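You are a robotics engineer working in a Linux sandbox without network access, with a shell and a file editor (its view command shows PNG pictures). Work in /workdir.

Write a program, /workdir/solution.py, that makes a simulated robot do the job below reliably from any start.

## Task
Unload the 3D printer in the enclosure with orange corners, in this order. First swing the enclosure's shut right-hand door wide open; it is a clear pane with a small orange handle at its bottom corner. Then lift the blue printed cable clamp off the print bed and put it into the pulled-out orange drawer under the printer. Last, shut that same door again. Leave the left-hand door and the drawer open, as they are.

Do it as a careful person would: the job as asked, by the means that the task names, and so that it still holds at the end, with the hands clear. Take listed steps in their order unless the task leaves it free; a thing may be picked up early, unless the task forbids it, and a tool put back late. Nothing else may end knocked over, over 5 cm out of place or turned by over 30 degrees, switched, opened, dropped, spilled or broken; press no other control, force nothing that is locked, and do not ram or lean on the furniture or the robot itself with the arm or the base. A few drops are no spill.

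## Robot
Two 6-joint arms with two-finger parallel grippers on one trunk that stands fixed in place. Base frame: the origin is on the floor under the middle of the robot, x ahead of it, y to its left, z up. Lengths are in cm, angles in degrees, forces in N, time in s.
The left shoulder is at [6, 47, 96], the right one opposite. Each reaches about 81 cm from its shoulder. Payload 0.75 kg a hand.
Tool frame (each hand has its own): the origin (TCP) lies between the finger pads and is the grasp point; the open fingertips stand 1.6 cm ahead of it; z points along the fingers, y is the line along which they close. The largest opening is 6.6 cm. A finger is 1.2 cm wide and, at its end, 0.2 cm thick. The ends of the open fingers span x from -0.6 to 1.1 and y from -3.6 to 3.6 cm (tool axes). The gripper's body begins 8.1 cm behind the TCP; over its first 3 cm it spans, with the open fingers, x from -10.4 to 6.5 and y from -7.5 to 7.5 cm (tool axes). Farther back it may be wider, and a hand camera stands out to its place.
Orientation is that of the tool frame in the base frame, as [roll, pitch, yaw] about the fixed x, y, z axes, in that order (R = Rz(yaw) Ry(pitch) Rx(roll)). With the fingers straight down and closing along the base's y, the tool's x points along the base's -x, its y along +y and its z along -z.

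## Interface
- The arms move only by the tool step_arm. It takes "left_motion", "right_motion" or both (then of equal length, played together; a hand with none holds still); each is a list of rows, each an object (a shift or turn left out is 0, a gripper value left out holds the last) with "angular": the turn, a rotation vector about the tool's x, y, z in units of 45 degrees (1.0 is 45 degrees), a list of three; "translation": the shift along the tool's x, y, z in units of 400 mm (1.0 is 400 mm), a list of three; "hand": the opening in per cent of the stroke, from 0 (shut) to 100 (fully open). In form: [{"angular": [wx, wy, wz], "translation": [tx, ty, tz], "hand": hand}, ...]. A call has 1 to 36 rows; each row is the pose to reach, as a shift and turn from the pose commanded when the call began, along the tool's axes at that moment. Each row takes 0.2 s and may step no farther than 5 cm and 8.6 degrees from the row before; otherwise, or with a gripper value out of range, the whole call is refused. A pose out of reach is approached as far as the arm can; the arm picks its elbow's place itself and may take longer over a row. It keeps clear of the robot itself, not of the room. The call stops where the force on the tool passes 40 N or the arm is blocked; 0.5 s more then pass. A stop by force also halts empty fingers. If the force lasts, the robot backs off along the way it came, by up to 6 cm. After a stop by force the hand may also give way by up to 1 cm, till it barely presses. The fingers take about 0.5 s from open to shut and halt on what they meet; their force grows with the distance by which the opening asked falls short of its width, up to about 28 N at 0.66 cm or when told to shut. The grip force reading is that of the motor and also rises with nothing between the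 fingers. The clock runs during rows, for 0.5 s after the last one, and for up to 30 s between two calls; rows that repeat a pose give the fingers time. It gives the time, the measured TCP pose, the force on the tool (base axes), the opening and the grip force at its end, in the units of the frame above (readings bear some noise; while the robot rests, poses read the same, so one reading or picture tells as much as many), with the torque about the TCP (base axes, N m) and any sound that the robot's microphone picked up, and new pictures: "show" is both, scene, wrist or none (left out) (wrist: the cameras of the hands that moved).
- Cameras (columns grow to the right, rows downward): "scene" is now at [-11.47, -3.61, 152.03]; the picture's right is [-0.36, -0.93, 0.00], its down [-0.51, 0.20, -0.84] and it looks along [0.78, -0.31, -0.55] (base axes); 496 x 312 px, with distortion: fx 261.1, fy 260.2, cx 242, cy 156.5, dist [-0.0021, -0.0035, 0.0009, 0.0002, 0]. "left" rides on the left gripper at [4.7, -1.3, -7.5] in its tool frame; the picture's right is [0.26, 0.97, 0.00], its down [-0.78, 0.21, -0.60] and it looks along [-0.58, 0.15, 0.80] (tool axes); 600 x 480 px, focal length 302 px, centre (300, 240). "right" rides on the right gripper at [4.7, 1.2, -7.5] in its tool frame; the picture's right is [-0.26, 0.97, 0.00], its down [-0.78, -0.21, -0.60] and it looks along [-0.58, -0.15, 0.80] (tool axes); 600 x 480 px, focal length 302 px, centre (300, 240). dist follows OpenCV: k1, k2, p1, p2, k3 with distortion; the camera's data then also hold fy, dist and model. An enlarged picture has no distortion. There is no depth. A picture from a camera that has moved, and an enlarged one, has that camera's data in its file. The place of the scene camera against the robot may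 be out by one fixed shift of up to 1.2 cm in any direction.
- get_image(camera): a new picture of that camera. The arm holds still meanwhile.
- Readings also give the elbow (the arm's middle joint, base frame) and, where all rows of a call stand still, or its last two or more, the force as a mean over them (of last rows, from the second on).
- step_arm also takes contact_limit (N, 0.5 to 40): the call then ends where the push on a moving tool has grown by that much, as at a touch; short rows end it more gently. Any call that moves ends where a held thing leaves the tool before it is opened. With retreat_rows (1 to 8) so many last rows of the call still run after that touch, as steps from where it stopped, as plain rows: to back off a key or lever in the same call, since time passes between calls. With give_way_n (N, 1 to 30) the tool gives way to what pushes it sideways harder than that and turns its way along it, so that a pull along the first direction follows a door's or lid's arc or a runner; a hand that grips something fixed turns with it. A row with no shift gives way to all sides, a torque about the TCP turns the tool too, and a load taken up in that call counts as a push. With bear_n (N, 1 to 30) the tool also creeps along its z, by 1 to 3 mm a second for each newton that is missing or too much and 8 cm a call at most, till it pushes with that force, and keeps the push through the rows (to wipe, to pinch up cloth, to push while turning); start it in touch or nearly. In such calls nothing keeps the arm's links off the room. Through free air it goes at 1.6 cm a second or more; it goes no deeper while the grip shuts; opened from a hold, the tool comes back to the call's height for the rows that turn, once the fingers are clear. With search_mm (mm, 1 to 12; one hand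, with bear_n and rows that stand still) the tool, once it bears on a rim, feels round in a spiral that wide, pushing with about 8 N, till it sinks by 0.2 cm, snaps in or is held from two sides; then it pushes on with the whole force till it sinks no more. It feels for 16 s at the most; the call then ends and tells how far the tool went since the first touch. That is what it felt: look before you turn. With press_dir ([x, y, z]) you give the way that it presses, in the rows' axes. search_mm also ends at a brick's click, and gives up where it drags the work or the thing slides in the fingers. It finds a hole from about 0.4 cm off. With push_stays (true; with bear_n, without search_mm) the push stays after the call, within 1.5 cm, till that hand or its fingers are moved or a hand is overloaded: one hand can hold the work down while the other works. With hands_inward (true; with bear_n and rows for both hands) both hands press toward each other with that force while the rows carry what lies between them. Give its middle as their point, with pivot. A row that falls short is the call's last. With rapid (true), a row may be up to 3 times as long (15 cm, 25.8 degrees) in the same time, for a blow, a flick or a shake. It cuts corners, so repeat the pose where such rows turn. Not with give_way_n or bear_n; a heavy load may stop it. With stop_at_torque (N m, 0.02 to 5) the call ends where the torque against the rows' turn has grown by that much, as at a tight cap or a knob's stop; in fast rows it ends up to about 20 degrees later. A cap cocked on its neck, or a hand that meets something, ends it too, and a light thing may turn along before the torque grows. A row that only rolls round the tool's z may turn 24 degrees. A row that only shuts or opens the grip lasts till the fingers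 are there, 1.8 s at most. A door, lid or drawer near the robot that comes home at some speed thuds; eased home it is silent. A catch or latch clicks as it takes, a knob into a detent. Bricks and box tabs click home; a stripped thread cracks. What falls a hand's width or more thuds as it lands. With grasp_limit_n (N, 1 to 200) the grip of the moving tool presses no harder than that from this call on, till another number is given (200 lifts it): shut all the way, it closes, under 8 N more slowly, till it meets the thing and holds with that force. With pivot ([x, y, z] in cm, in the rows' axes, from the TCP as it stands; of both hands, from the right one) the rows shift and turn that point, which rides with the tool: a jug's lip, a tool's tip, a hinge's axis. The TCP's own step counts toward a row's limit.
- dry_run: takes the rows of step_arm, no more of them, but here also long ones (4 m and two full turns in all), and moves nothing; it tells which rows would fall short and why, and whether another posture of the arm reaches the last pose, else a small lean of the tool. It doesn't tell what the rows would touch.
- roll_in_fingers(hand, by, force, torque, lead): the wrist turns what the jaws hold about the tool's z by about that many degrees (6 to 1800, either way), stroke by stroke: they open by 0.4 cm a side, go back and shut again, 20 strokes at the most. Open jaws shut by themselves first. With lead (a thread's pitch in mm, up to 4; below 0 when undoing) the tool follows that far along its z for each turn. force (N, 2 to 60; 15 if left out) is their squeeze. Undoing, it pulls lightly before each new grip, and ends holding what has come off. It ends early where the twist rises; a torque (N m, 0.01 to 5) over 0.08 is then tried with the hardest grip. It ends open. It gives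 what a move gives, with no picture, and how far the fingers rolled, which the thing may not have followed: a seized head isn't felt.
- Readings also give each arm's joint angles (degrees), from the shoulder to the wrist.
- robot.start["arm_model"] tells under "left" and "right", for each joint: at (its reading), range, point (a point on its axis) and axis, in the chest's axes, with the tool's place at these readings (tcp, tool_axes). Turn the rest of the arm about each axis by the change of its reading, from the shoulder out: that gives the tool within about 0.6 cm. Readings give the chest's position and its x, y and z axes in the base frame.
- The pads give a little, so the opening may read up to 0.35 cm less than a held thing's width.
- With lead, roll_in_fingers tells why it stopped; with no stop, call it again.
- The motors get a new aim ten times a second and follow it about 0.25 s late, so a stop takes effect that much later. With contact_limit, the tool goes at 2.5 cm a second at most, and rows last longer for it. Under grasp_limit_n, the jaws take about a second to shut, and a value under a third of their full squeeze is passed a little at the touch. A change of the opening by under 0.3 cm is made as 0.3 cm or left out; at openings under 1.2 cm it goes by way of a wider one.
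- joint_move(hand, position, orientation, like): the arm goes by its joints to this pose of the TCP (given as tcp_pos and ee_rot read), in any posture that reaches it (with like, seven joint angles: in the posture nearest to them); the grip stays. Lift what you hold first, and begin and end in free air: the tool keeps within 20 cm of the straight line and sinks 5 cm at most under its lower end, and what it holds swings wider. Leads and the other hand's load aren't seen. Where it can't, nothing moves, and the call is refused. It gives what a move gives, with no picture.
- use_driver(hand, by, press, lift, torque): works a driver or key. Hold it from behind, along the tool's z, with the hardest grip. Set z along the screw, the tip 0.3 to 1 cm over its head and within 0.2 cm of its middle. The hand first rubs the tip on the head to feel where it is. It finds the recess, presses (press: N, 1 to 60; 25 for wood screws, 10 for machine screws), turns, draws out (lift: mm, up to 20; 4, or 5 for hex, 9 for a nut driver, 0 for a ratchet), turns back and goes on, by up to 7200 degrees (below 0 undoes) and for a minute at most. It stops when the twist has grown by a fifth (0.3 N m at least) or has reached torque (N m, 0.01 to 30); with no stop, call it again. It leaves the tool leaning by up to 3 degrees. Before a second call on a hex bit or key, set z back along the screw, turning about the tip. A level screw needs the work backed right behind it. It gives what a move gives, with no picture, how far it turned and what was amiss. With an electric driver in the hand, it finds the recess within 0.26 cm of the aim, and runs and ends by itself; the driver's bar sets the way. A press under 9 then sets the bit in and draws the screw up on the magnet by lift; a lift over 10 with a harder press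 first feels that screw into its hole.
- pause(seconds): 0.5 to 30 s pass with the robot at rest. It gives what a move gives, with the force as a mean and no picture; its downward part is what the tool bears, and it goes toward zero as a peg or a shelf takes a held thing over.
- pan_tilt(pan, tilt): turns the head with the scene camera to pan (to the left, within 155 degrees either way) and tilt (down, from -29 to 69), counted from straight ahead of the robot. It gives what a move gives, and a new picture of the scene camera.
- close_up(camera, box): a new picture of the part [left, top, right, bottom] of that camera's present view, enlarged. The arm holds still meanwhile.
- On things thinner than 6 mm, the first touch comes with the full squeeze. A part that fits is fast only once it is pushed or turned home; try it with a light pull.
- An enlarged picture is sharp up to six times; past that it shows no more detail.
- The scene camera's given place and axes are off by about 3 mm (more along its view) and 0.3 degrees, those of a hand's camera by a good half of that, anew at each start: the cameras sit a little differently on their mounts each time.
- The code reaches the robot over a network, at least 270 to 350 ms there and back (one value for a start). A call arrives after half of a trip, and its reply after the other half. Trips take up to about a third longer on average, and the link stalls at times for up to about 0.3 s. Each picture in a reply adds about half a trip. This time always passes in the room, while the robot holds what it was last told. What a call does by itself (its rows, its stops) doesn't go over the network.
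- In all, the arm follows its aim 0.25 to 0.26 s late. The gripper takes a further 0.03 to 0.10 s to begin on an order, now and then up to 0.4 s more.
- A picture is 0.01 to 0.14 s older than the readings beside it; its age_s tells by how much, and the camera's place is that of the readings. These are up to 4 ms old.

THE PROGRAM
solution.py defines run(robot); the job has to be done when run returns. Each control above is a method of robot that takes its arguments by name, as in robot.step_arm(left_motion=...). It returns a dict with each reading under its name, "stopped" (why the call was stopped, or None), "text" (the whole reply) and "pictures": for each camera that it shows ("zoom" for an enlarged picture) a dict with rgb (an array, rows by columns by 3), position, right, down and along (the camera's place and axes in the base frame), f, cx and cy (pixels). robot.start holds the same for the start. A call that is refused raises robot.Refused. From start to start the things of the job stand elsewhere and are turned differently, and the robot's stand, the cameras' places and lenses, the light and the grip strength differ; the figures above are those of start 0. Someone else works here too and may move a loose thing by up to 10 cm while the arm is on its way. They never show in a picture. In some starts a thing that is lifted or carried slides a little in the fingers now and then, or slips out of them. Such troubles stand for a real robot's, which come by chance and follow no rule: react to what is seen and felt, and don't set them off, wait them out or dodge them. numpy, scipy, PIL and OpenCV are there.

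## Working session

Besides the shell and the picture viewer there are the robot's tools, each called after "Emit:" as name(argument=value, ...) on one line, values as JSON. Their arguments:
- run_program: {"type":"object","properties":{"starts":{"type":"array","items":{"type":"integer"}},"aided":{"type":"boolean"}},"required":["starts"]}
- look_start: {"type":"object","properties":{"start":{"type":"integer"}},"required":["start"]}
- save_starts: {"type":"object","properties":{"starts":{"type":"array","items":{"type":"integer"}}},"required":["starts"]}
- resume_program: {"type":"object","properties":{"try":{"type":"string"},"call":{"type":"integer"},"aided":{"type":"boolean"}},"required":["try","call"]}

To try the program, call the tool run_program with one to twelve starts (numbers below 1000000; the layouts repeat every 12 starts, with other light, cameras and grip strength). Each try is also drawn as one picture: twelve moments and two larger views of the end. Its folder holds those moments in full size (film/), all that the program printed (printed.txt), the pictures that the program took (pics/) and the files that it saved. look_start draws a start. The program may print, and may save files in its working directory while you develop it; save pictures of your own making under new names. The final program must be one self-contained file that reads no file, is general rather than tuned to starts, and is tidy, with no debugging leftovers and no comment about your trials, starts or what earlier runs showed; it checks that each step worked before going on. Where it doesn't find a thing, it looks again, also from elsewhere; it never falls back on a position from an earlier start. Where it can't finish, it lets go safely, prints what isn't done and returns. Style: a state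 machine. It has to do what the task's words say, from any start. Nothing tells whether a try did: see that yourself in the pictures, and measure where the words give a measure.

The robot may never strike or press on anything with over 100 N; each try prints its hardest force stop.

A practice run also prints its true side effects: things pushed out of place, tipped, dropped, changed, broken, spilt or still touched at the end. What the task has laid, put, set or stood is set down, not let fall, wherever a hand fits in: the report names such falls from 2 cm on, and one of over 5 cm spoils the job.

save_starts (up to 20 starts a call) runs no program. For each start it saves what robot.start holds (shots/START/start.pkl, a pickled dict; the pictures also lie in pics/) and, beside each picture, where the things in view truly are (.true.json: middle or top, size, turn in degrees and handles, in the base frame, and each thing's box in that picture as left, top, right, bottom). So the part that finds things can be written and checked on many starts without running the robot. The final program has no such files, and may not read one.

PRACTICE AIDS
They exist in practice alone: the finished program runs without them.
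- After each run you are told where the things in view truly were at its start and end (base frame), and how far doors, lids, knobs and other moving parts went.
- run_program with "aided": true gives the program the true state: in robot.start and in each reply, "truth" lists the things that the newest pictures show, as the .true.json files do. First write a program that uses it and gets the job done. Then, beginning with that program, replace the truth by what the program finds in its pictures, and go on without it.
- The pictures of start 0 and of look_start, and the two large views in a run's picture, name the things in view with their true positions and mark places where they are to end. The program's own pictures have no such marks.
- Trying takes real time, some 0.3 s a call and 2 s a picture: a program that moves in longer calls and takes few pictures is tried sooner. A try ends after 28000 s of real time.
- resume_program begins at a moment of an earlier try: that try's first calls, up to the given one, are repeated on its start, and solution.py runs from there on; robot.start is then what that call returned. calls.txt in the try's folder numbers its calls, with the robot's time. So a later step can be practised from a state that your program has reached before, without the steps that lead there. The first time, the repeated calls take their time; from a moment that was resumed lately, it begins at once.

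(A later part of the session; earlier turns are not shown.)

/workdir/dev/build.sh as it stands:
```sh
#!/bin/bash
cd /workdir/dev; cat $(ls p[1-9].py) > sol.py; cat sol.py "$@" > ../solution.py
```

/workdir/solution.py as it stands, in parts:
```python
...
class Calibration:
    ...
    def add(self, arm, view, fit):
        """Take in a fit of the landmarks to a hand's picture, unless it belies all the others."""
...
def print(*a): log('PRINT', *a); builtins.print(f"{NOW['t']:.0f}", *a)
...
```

Emit:
run_program(starts=[385,388,392,393,395], aided=true)

```text
start 385: the program ran to its end; ended at 255 s after 97 calls; force stops 0; side effects: none; picture: runs/066_start385/film.png
truly, at the start (base frame, cm): orange enclosure right door middle [49.4, 21.1, 114.6], turned to 0.0 degrees (shut 0.0, open 130.0); blue cable clamp middle [63.2, 23.1, 100.5], turned -140.0 degrees; orange tool drawer middle [45.3, 22.6, 84.0], slid to 13.0 (shut 0.0, open 16.0); black enclosure right door middle [54.0, -57.0, 123.0], turned to 0.0 degrees (shut 0.0, open 130.0); orange enclosure printer stop key middle [52.1, 26.2, 95.8], slid to -0.0 (shut 0.0, open 0.2); orange enclosure printer start key middle [53.6, 26.2, 97.4], slid to -0.0 (shut 0.0, open 0.2); black enclosure left door middle [44.3, -21.1, 123.0], turned to 99.0 degrees (shut 0.0, open 130.0); black enclosure printer stop key middle [56.3, -52.0, 100.3], slid to -0.0 (shut 0.0, open 0.2); orange enclosure left door middle [39.1, 57.4, 114.6], turned to 105.0 degrees (shut 0.0, open 130.0); orange enclosure printer dial middle [52.7, 38.4, 96.9], turned to -50.0 degrees (shut -50.0, open 50.0); black enclosure printer dial middle [56.9, -39.8, 101.4], turned to -50.0 degrees (shut -50.0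, open 50.0); black enclosure printer start key middle [57.8, -52.0, 101.9], slid to -0.0 (shut 0.0, open 0.2); hex key middle [41.0, 22.8, 83.3], turned -86.0 degrees; stubby screwdriver middle [47.5, 22.8, 84.7], turned -95.0 degrees; black enclosure power button middle [53.6, -20.0, 102.6], slid to -0.0 (shut 0.0, open 0.3); textured steel sheet middle [65.2, 29.9, 99.5], turned -90.0 degrees
truly, at the end (base frame, cm): orange enclosure right door middle [49.4, 21.1, 114.6], turned to -0.0 degrees (shut 0.0, open 130.0); blue cable clamp middle [42.9, 23.3, 84.0], turned -163.0 degrees; orange tool drawer middle [45.1, 22.6, 84.0], slid to 13.23 (shut 0.0, open 16.0); orange enclosure left door middle [39.1, 57.4, 114.6], turned to 105.0 degrees (shut 0.0, open 130.0); orange enclosure power button middle [49.0, 57.7, 97.9], slid to -0.0 (shut 0.0, open 0.3); black enclosure left door middle [44.3, -21.1, 123.0], turned to 99.0 degrees (shut 0.0, open 130.0); black enclosure right door middle [54.0, -57.0, 123.0], turned to 0.0 degrees (shut 0.0, open 130.0); orange enclosure printer dial middle [52.7, 38.4, 96.9], turned to -50.0 degrees (shut -50.0, open 50.0); black enclosure printer stop key middle [56.3, -52.0, 100.3], slid to -0.0 (shut 0.0, open 0.2); black enclosure printer dial middle [56.9, -39.8, 101.4], turned to -50.0 degrees (shut -50.0, open 50.0); black enclosure printer start key middle [57.8, -52.0, 101.9], slid to -0.0 (shut 0.0, open 0.2); hex key middle [40.9, 22.8, 83.3], turned -86.0 degrees; black enclosure power button middle [53.6, -20.0, 102.6], slid to -0.0 (shut 0.0, open 0.3)
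truly, parts that move: orange enclosure right door turns from 0 (shut) to 130 (open) degrees: 0 at the start, 0 to 128.7 on the way, -0 at the end; orange tool drawer slides from 0 (shut) to 160 (open) mm: 130 at the start, 130 to 132.3 on the way, 132.3 at the end; black enclosure right door turns from 0 (shut) to 130 (open) degrees: 0 at the start, 0 to 0 on the way, 0 at the end; orange enclosure printer stop key slides from 0 (shut) to 2 (open) mm: -0 at the start, -0 to -0 on the way, -0 at the end; orange enclosure printer start key slides from 0 (shut) to 2 (open) mm: -0 at the start, -0 to -0 on the way, -0 at the end; black enclosure left door turns from 0 (shut) to 130 (open) degrees: 99 at the start, 99 to 99 on the way, 99 at the end; black enclosure printer stop key slides from 0 (shut) to 2 (open) mm: -0 at the start, -0 to -0 on the way, -0 at the end; orange enclosure left door turns from 0 (shut) to 130 (open) degrees: 105 at the start, 105 to 105 on the way, 105 at the end
254 Done: the clamp is in the drawer and the door is shut.

start 388: the program ran to its end; ended at 271 s after 102 calls; force stops 0; side effects: none; picture: runs/066_start388/film.png
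truly, at the start (base frame, cm): orange enclosure right door middle [44.4, 16.1, 114.6], turned to 0.0 degrees (shut 0.0, open 130.0); blue cable clamp middle [61.5, 33.4, 100.5], turned -154.0 degrees; orange tool drawer middle [40.3, 17.6, 84.0], slid to 13.0 (shut 0.0, open 16.0); orange enclosure left door middle [34.1, 52.4, 114.6], turned to 105.0 degrees (shut 0.0, open 130.0); black enclosure left door middle [39.3, -26.1, 123.0], turned to 99.0 degrees (shut 0.0, open 130.0); black enclosure right door middle [49.0, -62.0, 123.0], turned to 0.0 degrees (shut 0.0, open 130.0); black enclosure printer dial middle [51.9, -44.8, 101.4], turned to -50.0 degrees (shut -50.0, open 50.0); orange enclosure printer dial middle [47.7, 33.4, 96.9], turned to -50.0 degrees (shut -50.0, open 50.0); black enclosure printer stop key middle [51.3, -57.0, 100.3], slid to -0.0 (shut 0.0, open 0.2); black enclosure printer start key middle [52.8, -57.0, 101.9], slid to -0.0 (shut 0.0, open 0.2); orange enclosure power button middle [44.0, 52.7, 97.9], slid to -0.0 (shut 0.0, open 0.3); black enclosure power button middle [48.6, -25.0, 102.6], slid to -0.0 (shut 0.0, open 0.3); textured steel sheet middle [60.2, 24.9, 99.5], turned -90.0 degrees; orange enclosure print bed middle [61.0, 24.9, 98.9], slid to -15.0 (shut -15.0, open 5.0); pink nozzle label middle [51.4, -22.4, 136.6], turned -90.0 degrees; stubby screwdriver middle [42.5, 17.8, 84.7], turned -95.0 degrees
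truly, at the end (base frame, cm): orange enclosure right door middle [44.4, 16.1, 114.6], turned to 0.0 degrees (shut 0.0, open 130.0); blue cable clamp middle [38.2, 21.0, 84.0], turned -26.0 degrees; orange tool drawer middle [40.3, 17.6, 84.0], slid to 13.0 (shut 0.0, open 16.0); orange enclosure left door middle [34.1, 52.4, 114.6], turned to 105.0 degrees (shut 0.0, open 130.0); orange enclosure power button middle [44.0, 52.7, 97.9], slid to -0.0 (shut 0.0, open 0.3); black enclosure left door middle [39.3, -26.1, 123.0], turned to 99.0 degrees (shut 0.0, open 130.0); black enclosure printer dial middle [51.9, -44.8, 101.4], turned to -50.0 degrees (shut -50.0, open 50.0); orange enclosure printer dial middle [47.7, 33.4, 96.9], turned to -50.0 degrees (shut -50.0, open 50.0); black enclosure right door middle [49.0, -62.0, 123.0], turned to 0.0 degrees (shut 0.0, open 130.0); black enclosure printer stop key middle [51.3, -57.0, 100.3], slid to -0.0 (shut 0.0, open 0.2); black enclosure printer start key middle [52.8, -57.0, 101.9], slid to -0.0 (shut 0.0, open 0.2); black enclosure power button middle [48.6, -25.0, 102.6], slid to -0.0 (shut 0.0, open 0.3); hex key middle [36.0, 17.8, 83.3], turned -86.0 degrees; stubby screwdriver middle [42.5, 17.8, 84.7], turned -95.0 degrees; orange nozzle drawer middle [53.3, 35.5, 84.0], slid to 0.0 (shut 0.0, open 16.0)
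truly, parts that move: orange enclosure right door turns from 0 (shut) to 130 (open) degrees: 0 at the start, 0 to 129.1 on the way, 0 at the end; orange tool drawer slides from 0 (shut) to 160 (open) mm: 130 at the start, 130 to 130 on the way, 130 at the end; orange enclosure left door turns from 0 (shut) to 130 (open) degrees: 105 at the start, 105 to 105 on the way, 105 at the end; black enclosure left door turns from 0 (shut) to 130 (open) degrees: 99 at the start, 99 to 99 on the way, 99 at the end; black enclosure right door turns from 0 (shut) to 130 (open) degrees: 0 at the start, 0 to 0 on the way, 0 at the end; black enclosure printer dial turns from -50 (shut) to 50 (open) degrees: -50 at the start, -50 to -50 on the way, -50 at the end; orange enclosure printer dial turns from -50 (shut) to 50 (open) degrees: -50 at the start, -50 to -50 on the way, -50 at the end; black enclosure printer stop key slides from 0 (shut) to 2 (open) mm: -0 at the start, -0 to -0 on the way, -0 at the end
270 Done: the clamp is in the drawer and the door is shut.

start 392: the program ran to its end; ended at 389 s after 132 calls; force stops 0; side effects: none; picture: runs/066_start392/film.png
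truly, at the start (base frame, cm): orange enclosure right door middle [44.4, -13.9, 114.6], turned to 0.0 degrees (shut 0.0, open 130.0); blue cable clamp middle [58.7, -0.5, 100.5], turned 58.0 degrees; orange tool drawer middle [40.3, -12.4, 84.0], slid to 13.0 (shut 0.0, open 16.0); orange enclosure left door middle [34.1, 22.4, 114.6], turned to 105.0 degrees (shut 0.0, open 130.0); black enclosure left door middle [39.3, -56.1, 123.0], turned to 99.0 degrees (shut 0.0, open 130.0); orange enclosure power button middle [44.0, 22.7, 97.9], slid to -0.0 (shut 0.0, open 0.3); black enclosure power button middle [48.6, -55.0, 102.6], slid to -0.0 (shut 0.0, open 0.3); pink nozzle label middle [51.4, -52.4, 136.6], turned -90.0 degrees; hex key middle [36.0, -12.2, 83.3], turned -86.0 degrees; stubby screwdriver middle [42.5, -12.2, 84.7], turned -95.0 degrees; orange enclosure printer dial middle [47.7, 3.4, 96.9], turned to -50.0 degrees (shut -50.0, open 50.0); textured steel sheet middle [60.2, -5.1, 99.5], turned -90.0 degrees; orange enclosure print bed middle [61.0, -5.1, 98.9], slid to -15.0 (shut -15.0, open 5.0); filament feed tube middle [70.3, -20.2, 129.8]
truly, at the end (base frame, cm): orange enclosure right door middle [44.4, -13.9, 114.6], turned to 0.0 degrees (shut 0.0, open 130.0); blue cable clamp middle [37.9, -12.3, 84.0], turned 16.0 degrees; orange tool drawer middle [40.1, -12.4, 84.0], slid to 13.24 (shut 0.0, open 16.0); black enclosure left door middle [39.3, -56.1, 123.0], turned to 99.0 degrees (shut 0.0, open 130.0); orange enclosure left door middle [34.1, 22.4, 114.6], turned to 105.0 degrees (shut 0.0, open 130.0); black enclosure power button middle [48.6, -55.0, 102.6], slid to -0.0 (shut 0.0, open 0.3); orange enclosure power button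 middle [44.0, 22.7, 97.9], slid to -0.0 (shut 0.0, open 0.3); black enclosure printer dial middle [51.8, -74.8, 101.4], turned to -50.0 degrees (shut -50.0, open 50.0); print spatula middle [52.3, -51.1, 85.2], turned -90.0 degrees
truly, parts that move: orange enclosure right door turns from 0 (shut) to 130 (open) degrees: 0 at the start, 0 to 130 on the way, 0 at the end; orange tool drawer slides from 0 (shut) to 160 (open) mm: 130 at the start, 130 to 132.4 on the way, 132.4 at the end; orange enclosure left door turns from 0 (shut) to 130 (open) degrees: 105 at the start, 105 to 105 on the way, 105 at the end; black enclosure left door turns from 0 (shut) to 130 (open) degrees: 99 at the start, 99 to 99 on the way, 99 at the end; orange enclosure power button slides from 0 (shut) to 3 (open) mm: -0 at the start, -0 to -0 on the way, -0 at the end; black enclosure power button slides from 0 (shut) to 3 (open) mm: -0 at the start, -0 to -0 on the way, -0 at the end; orange enclosure printer dial turns from -50 (shut) to 50 (open) degrees: -50 at the start, -50 to -50 on the way, -50 at the end; orange enclosure print bed slides from -150 (shut) to 50 (open) mm: -150 at the start, -150 to -149.9 on the way, -150 at the end
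234 The clamp has slid in the fingers; it is set down to be taken afresh.
388 Done: the clamp is in the drawer and the door is shut.

start 393: the program ran to its end; ended at 260 s after 100 calls; force stops 0; side effects: none; picture: runs/066_start393/film.png
truly, at the start (base frame, cm): orange enclosure right door middle [44.4, 16.1, 114.6], turned to 0.0 degrees (shut 0.0, open 130.0); blue cable clamp middle [58.8, 21.7, 100.5], turned -77.0 degrees; orange tool drawer middle [40.3, 17.6, 84.0], slid to 13.0 (shut 0.0, open 16.0); orange enclosure left door middle [34.1, 52.4, 114.6], turned to 105.0 degrees (shut 0.0, open 130.0); black enclosure left door middle [39.3, -26.1, 123.0], turned to 99.0 degrees (shut 0.0, open 130.0); black enclosure right door middle [49.0, -62.0, 123.0], turned to 0.0 degrees (shut 0.0, open 130.0); black enclosure printer dial middle [51.9, -44.8, 101.4], turned to -50.0 degrees (shut -50.0, open 50.0); orange enclosure printer dial middle [47.7, 33.4, 96.9], turned to -50.0 degrees (shut -50.0, open 50.0); black enclosure printer stop key middle [51.3, -57.0, 100.3], slid to -0.0 (shut 0.0, open 0.2); orange enclosure printer start key middle [48.6, 21.2, 97.4], slid to -0.0 (shut 0.0, open 0.2); orange enclosure printer stop key middle [47.1, 21.2, 95.8], slid to -0.0 (shut 0.0, open 0.2); black enclosure printer start key middle [52.8, -57.0, 101.9], slid to -0.0 (shut 0.0, open 0.2); black enclosure power button middle [48.6, -25.0, 102.6], slid to -0.0 (shut 0.0, open 0.3); orange enclosure power button middle [44.0, 52.7, 97.9], slid to -0.0 (shut 0.0, open 0.3); textured steel sheet middle [60.2, 24.9, 99.5], turned -90.0 degrees; hex key middle [36.0, 17.8, 83.3], turned -86.0 degrees
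truly, at the end (base frame, cm): orange enclosure right door middle [44.4, 16.1, 114.6], turned to 0.0 degrees (shut 0.0, open 130.0); blue cable clamp middle [38.6, 20.5, 84.0], turned -29.0 degrees; orange tool drawer middle [40.3, 17.6, 84.0], slid to 13.0 (shut 0.0, open 16.0); orange enclosure left door middle [34.1, 52.4, 114.6], turned to 105.0 degrees (shut 0.0, open 130.0); orange enclosure power button middle [44.0, 52.7, 97.9], slid to -0.0 (shut 0.0, open 0.3); black enclosure left door middle [39.3, -26.1, 123.0], turned to 99.0 degrees (shut 0.0, open 130.0); black enclosure printer dial middle [51.9, -44.8, 101.4], turned to -50.0 degrees (shut -50.0, open 50.0); orange enclosure printer dial middle [47.7, 33.4, 96.9], turned to -50.0 degrees (shut -50.0, open 50.0); black enclosure right door middle [49.0, -62.0, 123.0], turned to 0.0 degrees (shut 0.0, open 130.0); black enclosure printer stop key middle [51.3, -57.0, 100.3], slid to -0.0 (shut 0.0, open 0.2); black enclosure printer start key middle [52.8, -57.0, 101.9], slid to -0.0 (shut 0.0, open 0.2); black enclosure power button middle [48.6, -25.0, 102.6], slid to -0.0 (shut 0.0, open 0.3); hex key middle [36.0, 17.8, 83.3], turned -86.0 degrees; stubby screwdriver middle [42.5, 17.8, 84.7], turned -95.0 degrees; orange nozzle drawer middle [53.3, 35.5, 84.0], slid to 0.0 (shut 0.0, open 16.0)
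truly, parts that move: orange enclosure right door turns from 0 (shut) to 130 (open) degrees: 0 at the start, 0 to 129.2 on the way, 0 at the end; orange tool drawer slides from 0 (shut) to 160 (open) mm: 130 at the start, 130 to 130 on the way, 130 at the end; orange enclosure left door turns from 0 (shut) to 130 (open) degrees: 105 at the start, 105 to 105 on the way, 105 at the end; black enclosure left door turns from 0 (shut) to 130 (open) degrees: 99 at the start, 99 to 99 on the way, 99 at the end; black enclosure right door turns from 0 (shut) to 130 (open) degrees: 0 at the start, 0 to 0 on the way, 0 at the end; black enclosure printer dial turns from -50 (shut) to 50 (open) degrees: -50 at the start, -50 to -50 on the way, -50 at the end; orange enclosure printer dial turns from -50 (shut) to 50 (open) degrees: -50 at the start, -50 to -50 on the way, -50 at the end; black enclosure printer stop key slides from 0 (shut) to 2 (open) mm: -0 at the start, -0 to -0 on the way, -0 at the end
259 Done: the clamp is in the drawer and the door is shut.

start 395: the program ran to its end; ended at 334 s after 112 calls; force stops 0; side effects: none; picture: runs/066_start395/film.png
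truly, at the start (base frame, cm): orange enclosure right door middle [44.4, -13.9, 114.6], turned to 0.0 degrees (shut 0.0, open 130.0); blue cable clamp middle [58.7, -2.8, 100.5], turned -90.0 degrees; orange tool drawer middle [40.3, -12.4, 84.0], slid to 13.0 (shut 0.0, open 16.0); orange enclosure left door middle [34.1, 22.4, 114.6], turned to 105.0 degrees (shut 0.0, open 130.0); orange enclosure power button middle [44.0, 22.7, 97.9], slid to -0.0 (shut 0.0, open 0.3); hex key middle [36.0, -12.2, 83.3], turned -86.0 degrees; black enclosure left door middle [39.3, -56.1, 123.0], turned to 99.0 degrees (shut 0.0, open 130.0); stubby screwdriver middle [42.5, -12.2, 84.7], turned -95.0 degrees; orange enclosure printer dial middle [47.7, 3.4, 96.9], turned to -50.0 degrees (shut -50.0, open 50.0); black enclosure power button middle [48.6, -55.0, 102.6], slid to -0.0 (shut 0.0, open 0.3); textured steel sheet middle [60.2, -5.1, 99.5], turned -90.0 degrees; orange enclosure print bed middle [61.0, -5.1, 98.9], slid to -15.0 (shut -15.0, open 5.0); pink nozzle label middle [51.4, -52.4, 136.6], turned -90.0 degrees
truly, at the end (base frame, cm): orange enclosure right door middle [44.4, -13.9, 114.6], turned to 0.0 degrees (shut 0.0, open 130.0); blue cable clamp middle [37.9, -12.4, 84.0], turned -161.0 degrees; orange tool drawer middle [40.1, -12.4, 84.0], slid to 13.23 (shut 0.0, open 16.0); black enclosure left door middle [39.3, -56.1, 123.0], turned to 99.0 degrees (shut 0.0, open 130.0); orange enclosure left door middle [34.1, 22.4, 114.6], turned to 105.0 degrees (shut 0.0, open 130.0); black enclosure power button middle [48.6, -55.0, 102.6], slid to -0.0 (shut 0.0, open 0.3); orange enclosure power button middle [44.0, 22.7, 97.9], slid to -0.0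 (shut 0.0, open 0.3); pink nozzle label middle [51.4, -52.4, 136.6], turned -90.0 degrees; black enclosure printer dial middle [51.8, -74.8, 101.4], turned to -50.0 degrees (shut -50.0, open 50.0); print spatula middle [52.3, -51.1, 85.2], turned -90.0 degrees
truly, parts that move: orange enclosure right door turns from 0 (shut) to 130 (open) degrees: 0 at the start, 0 to 130 on the way, 0 at the end; orange tool drawer slides from 0 (shut) to 160 (open) mm: 130 at the start, 130 to 132.3 on the way, 132.3 at the end; orange enclosure left door turns from 0 (shut) to 130 (open) degrees: 105 at the start, 105 to 105 on the way, 105 at the end; orange enclosure power button slides from 0 (shut) to 3 (open) mm: -0 at the start, -0 to -0 on the way, -0 at the end; black enclosure left door turns from 0 (shut) to 130 (open) degrees: 99 at the start, 99 to 99 on the way, 99 at the end; orange enclosure printer dial turns from -50 (shut) to 50 (open) degrees: -50 at the start, -50 to -50 on the way, -50 at the end; black enclosure power button slides from 0 (shut) to 3 (open) mm: -0 at the start, -0 to -0 on the way, -0 at the end; orange enclosure print bed slides from -150 (shut) to 50 (open) mm: -150 at the start, -150 to -150 on the way, -150 at the end
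172 Setback in PICK_CLAMP: the clamp is no longer where it was
333 Done: the clamp is in the drawer and the door is shut.
```

```bash
cd /workdir/runs; for s in 385 388 392 393 395; do echo "--- $s"; awk '/== DRAG_CLAMP/{p=1} p&&/drag |grip 0 |== /{print} /== PICK_CLAMP/&&p{p=0}' 066_start$s/log.txt | cut -c1-135 | sed 's/ cpu.*//' ; done
```

```text
--- 385
  108 == DRAG_CLAMP  TRUE clamp [13.8 12.7  7.5] yaw -50 tilt 0 door 128.7
  108   drag left score 2.3 opening 4.4 [ 7.   15.94] [180.   8.  26. -15.]
  108   drag left score 7.8 opening 0.0 [ 7.   15.94] [180.  52.  26.   0.]
  108   drag left score 1.9 opening 2.0 [ 7.   15.94] [180.  44.  26.   0.]
  122   grip 0 -> 0.0 
  129 == FIND_CLAMP  TRUE clamp [ 9.5 14.   7.5] yaw -43 tilt 0 door 128.7
  134 == PICK_CLAMP  TRUE clamp [ 9.5 14.   7.5] yaw -43 tilt 0 door 128.7
--- 388
  112 == DRAG_CLAMP  TRUE clamp [17.1 28.   7.5] yaw -64 tilt 0 door 128.7
  112   drag left score 2.2 opening 0.0 [ 9.06 29.  ] [  0. -88.  26. -30.]
  112   drag left score 6.4 opening 2.0 [ 9.06 29.  ] [180.  40.  26.  30.]
  130   grip 0 -> 0.95 
  143 == FIND_CLAMP  TRUE clamp [11.8 28.2  7.5] yaw -46 tilt 0 door 128.7
  146 == PICK_CLAMP  TRUE clamp [11.8 28.2  7.5] yaw -46 tilt 0 door 128.7
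--- 392
  108 == DRAG_CLAMP  TRUE clamp [14.3 24.1  7.5] yaw 148 tilt 0 door 129.3
  108   drag right score -0.3 opening 4.4 [ 8.06 18.46] [180.  28.  22.  15.]
  108   drag right score 7.3 opening 0.0 [ 8.06 18.46] [180.  48.  26.  30.]
  108   drag right score 1.7 opening 2.0 [ 8.06 18.46] [180.  44.  26.  30.]
  132   grip 0 -> 0.0 
  142 == FIND_CLAMP  TRUE clamp [10.3 17.4  7.5] yaw 155 tilt 0 door 129.3
  153 == PICK_CLAMP  TRUE clamp [10.3 17.4  7.5] yaw 155 tilt 0 door 129.3
--- 393
  111 == DRAG_CLAMP  TRUE clamp [14.4 16.3  7.5] yaw 13 tilt 0 door 128.6
  111   drag left score 3.2 opening 4.4 [ 7.   19.95] [  0. -16.  26.   0.]
  111   drag left score 2.2 opening 0.0 [ 7.   19.95] [  0. -88.  26. -30.]
  111   drag left score 7.8 opening 2.0 [ 7.   19.95] [  0. -12.  26.   0.]
  127   grip 0 -> 0.76 
  137 == FIND_CLAMP  TRUE clamp [ 9.5 19.2  7.5] yaw -1 tilt 0 door 128.6
  141 == PICK_CLAMP  TRUE clamp [ 9.5 19.2  7.5] yaw -1 tilt 0 door 128.6
--- 395
  105 == DRAG_CLAMP  TRUE clamp [14.3 21.8  7.5] yaw 0 tilt 0 door 129.7
  105   drag right score 7.4 opening 4.4 [ 7.8  16.46] [ 0. 24. 26.  0.]
  105   drag right score 0.9 opening 0.0 [ 7.8  16.46] [ 0. 52. 26.  0.]
  105   drag right score 2.3 opening 2.0 [ 7.8  16.46] [ 0. 20. 26.  0.]
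  128   grip 0 -> 2.83 
  139 == FIND_CLAMP  TRUE clamp [10.6 16.4  7.5] yaw 4 tilt 0 door 129.7
  152 == PICK_CLAMP  TRUE clamp [10.6 16.4  7.5] yaw 4 tilt 0 door 129.7
```

```bash
cd /workdir/dev; mkdir -p bak5; cp p?.py bak5/; ./build.sh; cd ..; wc -l solution.py; awk 'length>100' solution.py; grep -n -i "truth\|pickle\|open(\|debug\|trial\|rake\|log(\|start [0-9]\|todo\|earlier run" solution.py; python - <<'E'
import ast,collections,re
src=open('/workdir/solution.py').read(); t=ast.parse(src)
words=collections.Counter(re.findall(r'[A-Za-z_]\w*',src))
names=set()
for n in ast.walk(t):
    if isinstance(n,(ast.FunctionDef,ast.ClassDef)): names.add(n.name)
    elif isinstance(n,ast.Name) and isinstance(n.ctx,ast.Store): names.add(n.id)
    elif isinstance(n,ast.Attribute) and isinstance(n.ctx,ast.Store): names.add(n.attr)
    elif isinstance(n,ast.alias): names.add((n.asname or n.name).split('.')[0])
print('used once:',sorted(n for n in names if words[n]==1))
E
grep -n "print(" solution.py; md5sum solution.py
```

```text
1809 solution.py
used once: ['choose_step', 'drag_clamp', 'give_up', 'lift_clamp', 'pick_clamp', 'press_home', 'pull_door', 'recover', 'run', 'stow_clamp', 'survey', 'swing_back', 'widen_door']
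1535:            print(f"Setback in {state.name}: {trouble}")
1549:            print("Done: the clamp is in the drawer and the door is shut." if self.set_down else
1714:            print("The fingers have only the clamp's edge; it is taken afresh.")
1720:        print("The clamp has slid in the fingers; it is set down to be taken afresh.")
1796:        print("Not done:", ", ".join(step for step, done in steps if not done))
d05f730760c86ed4cea6b03bf1cd9cd5  solution.py
```

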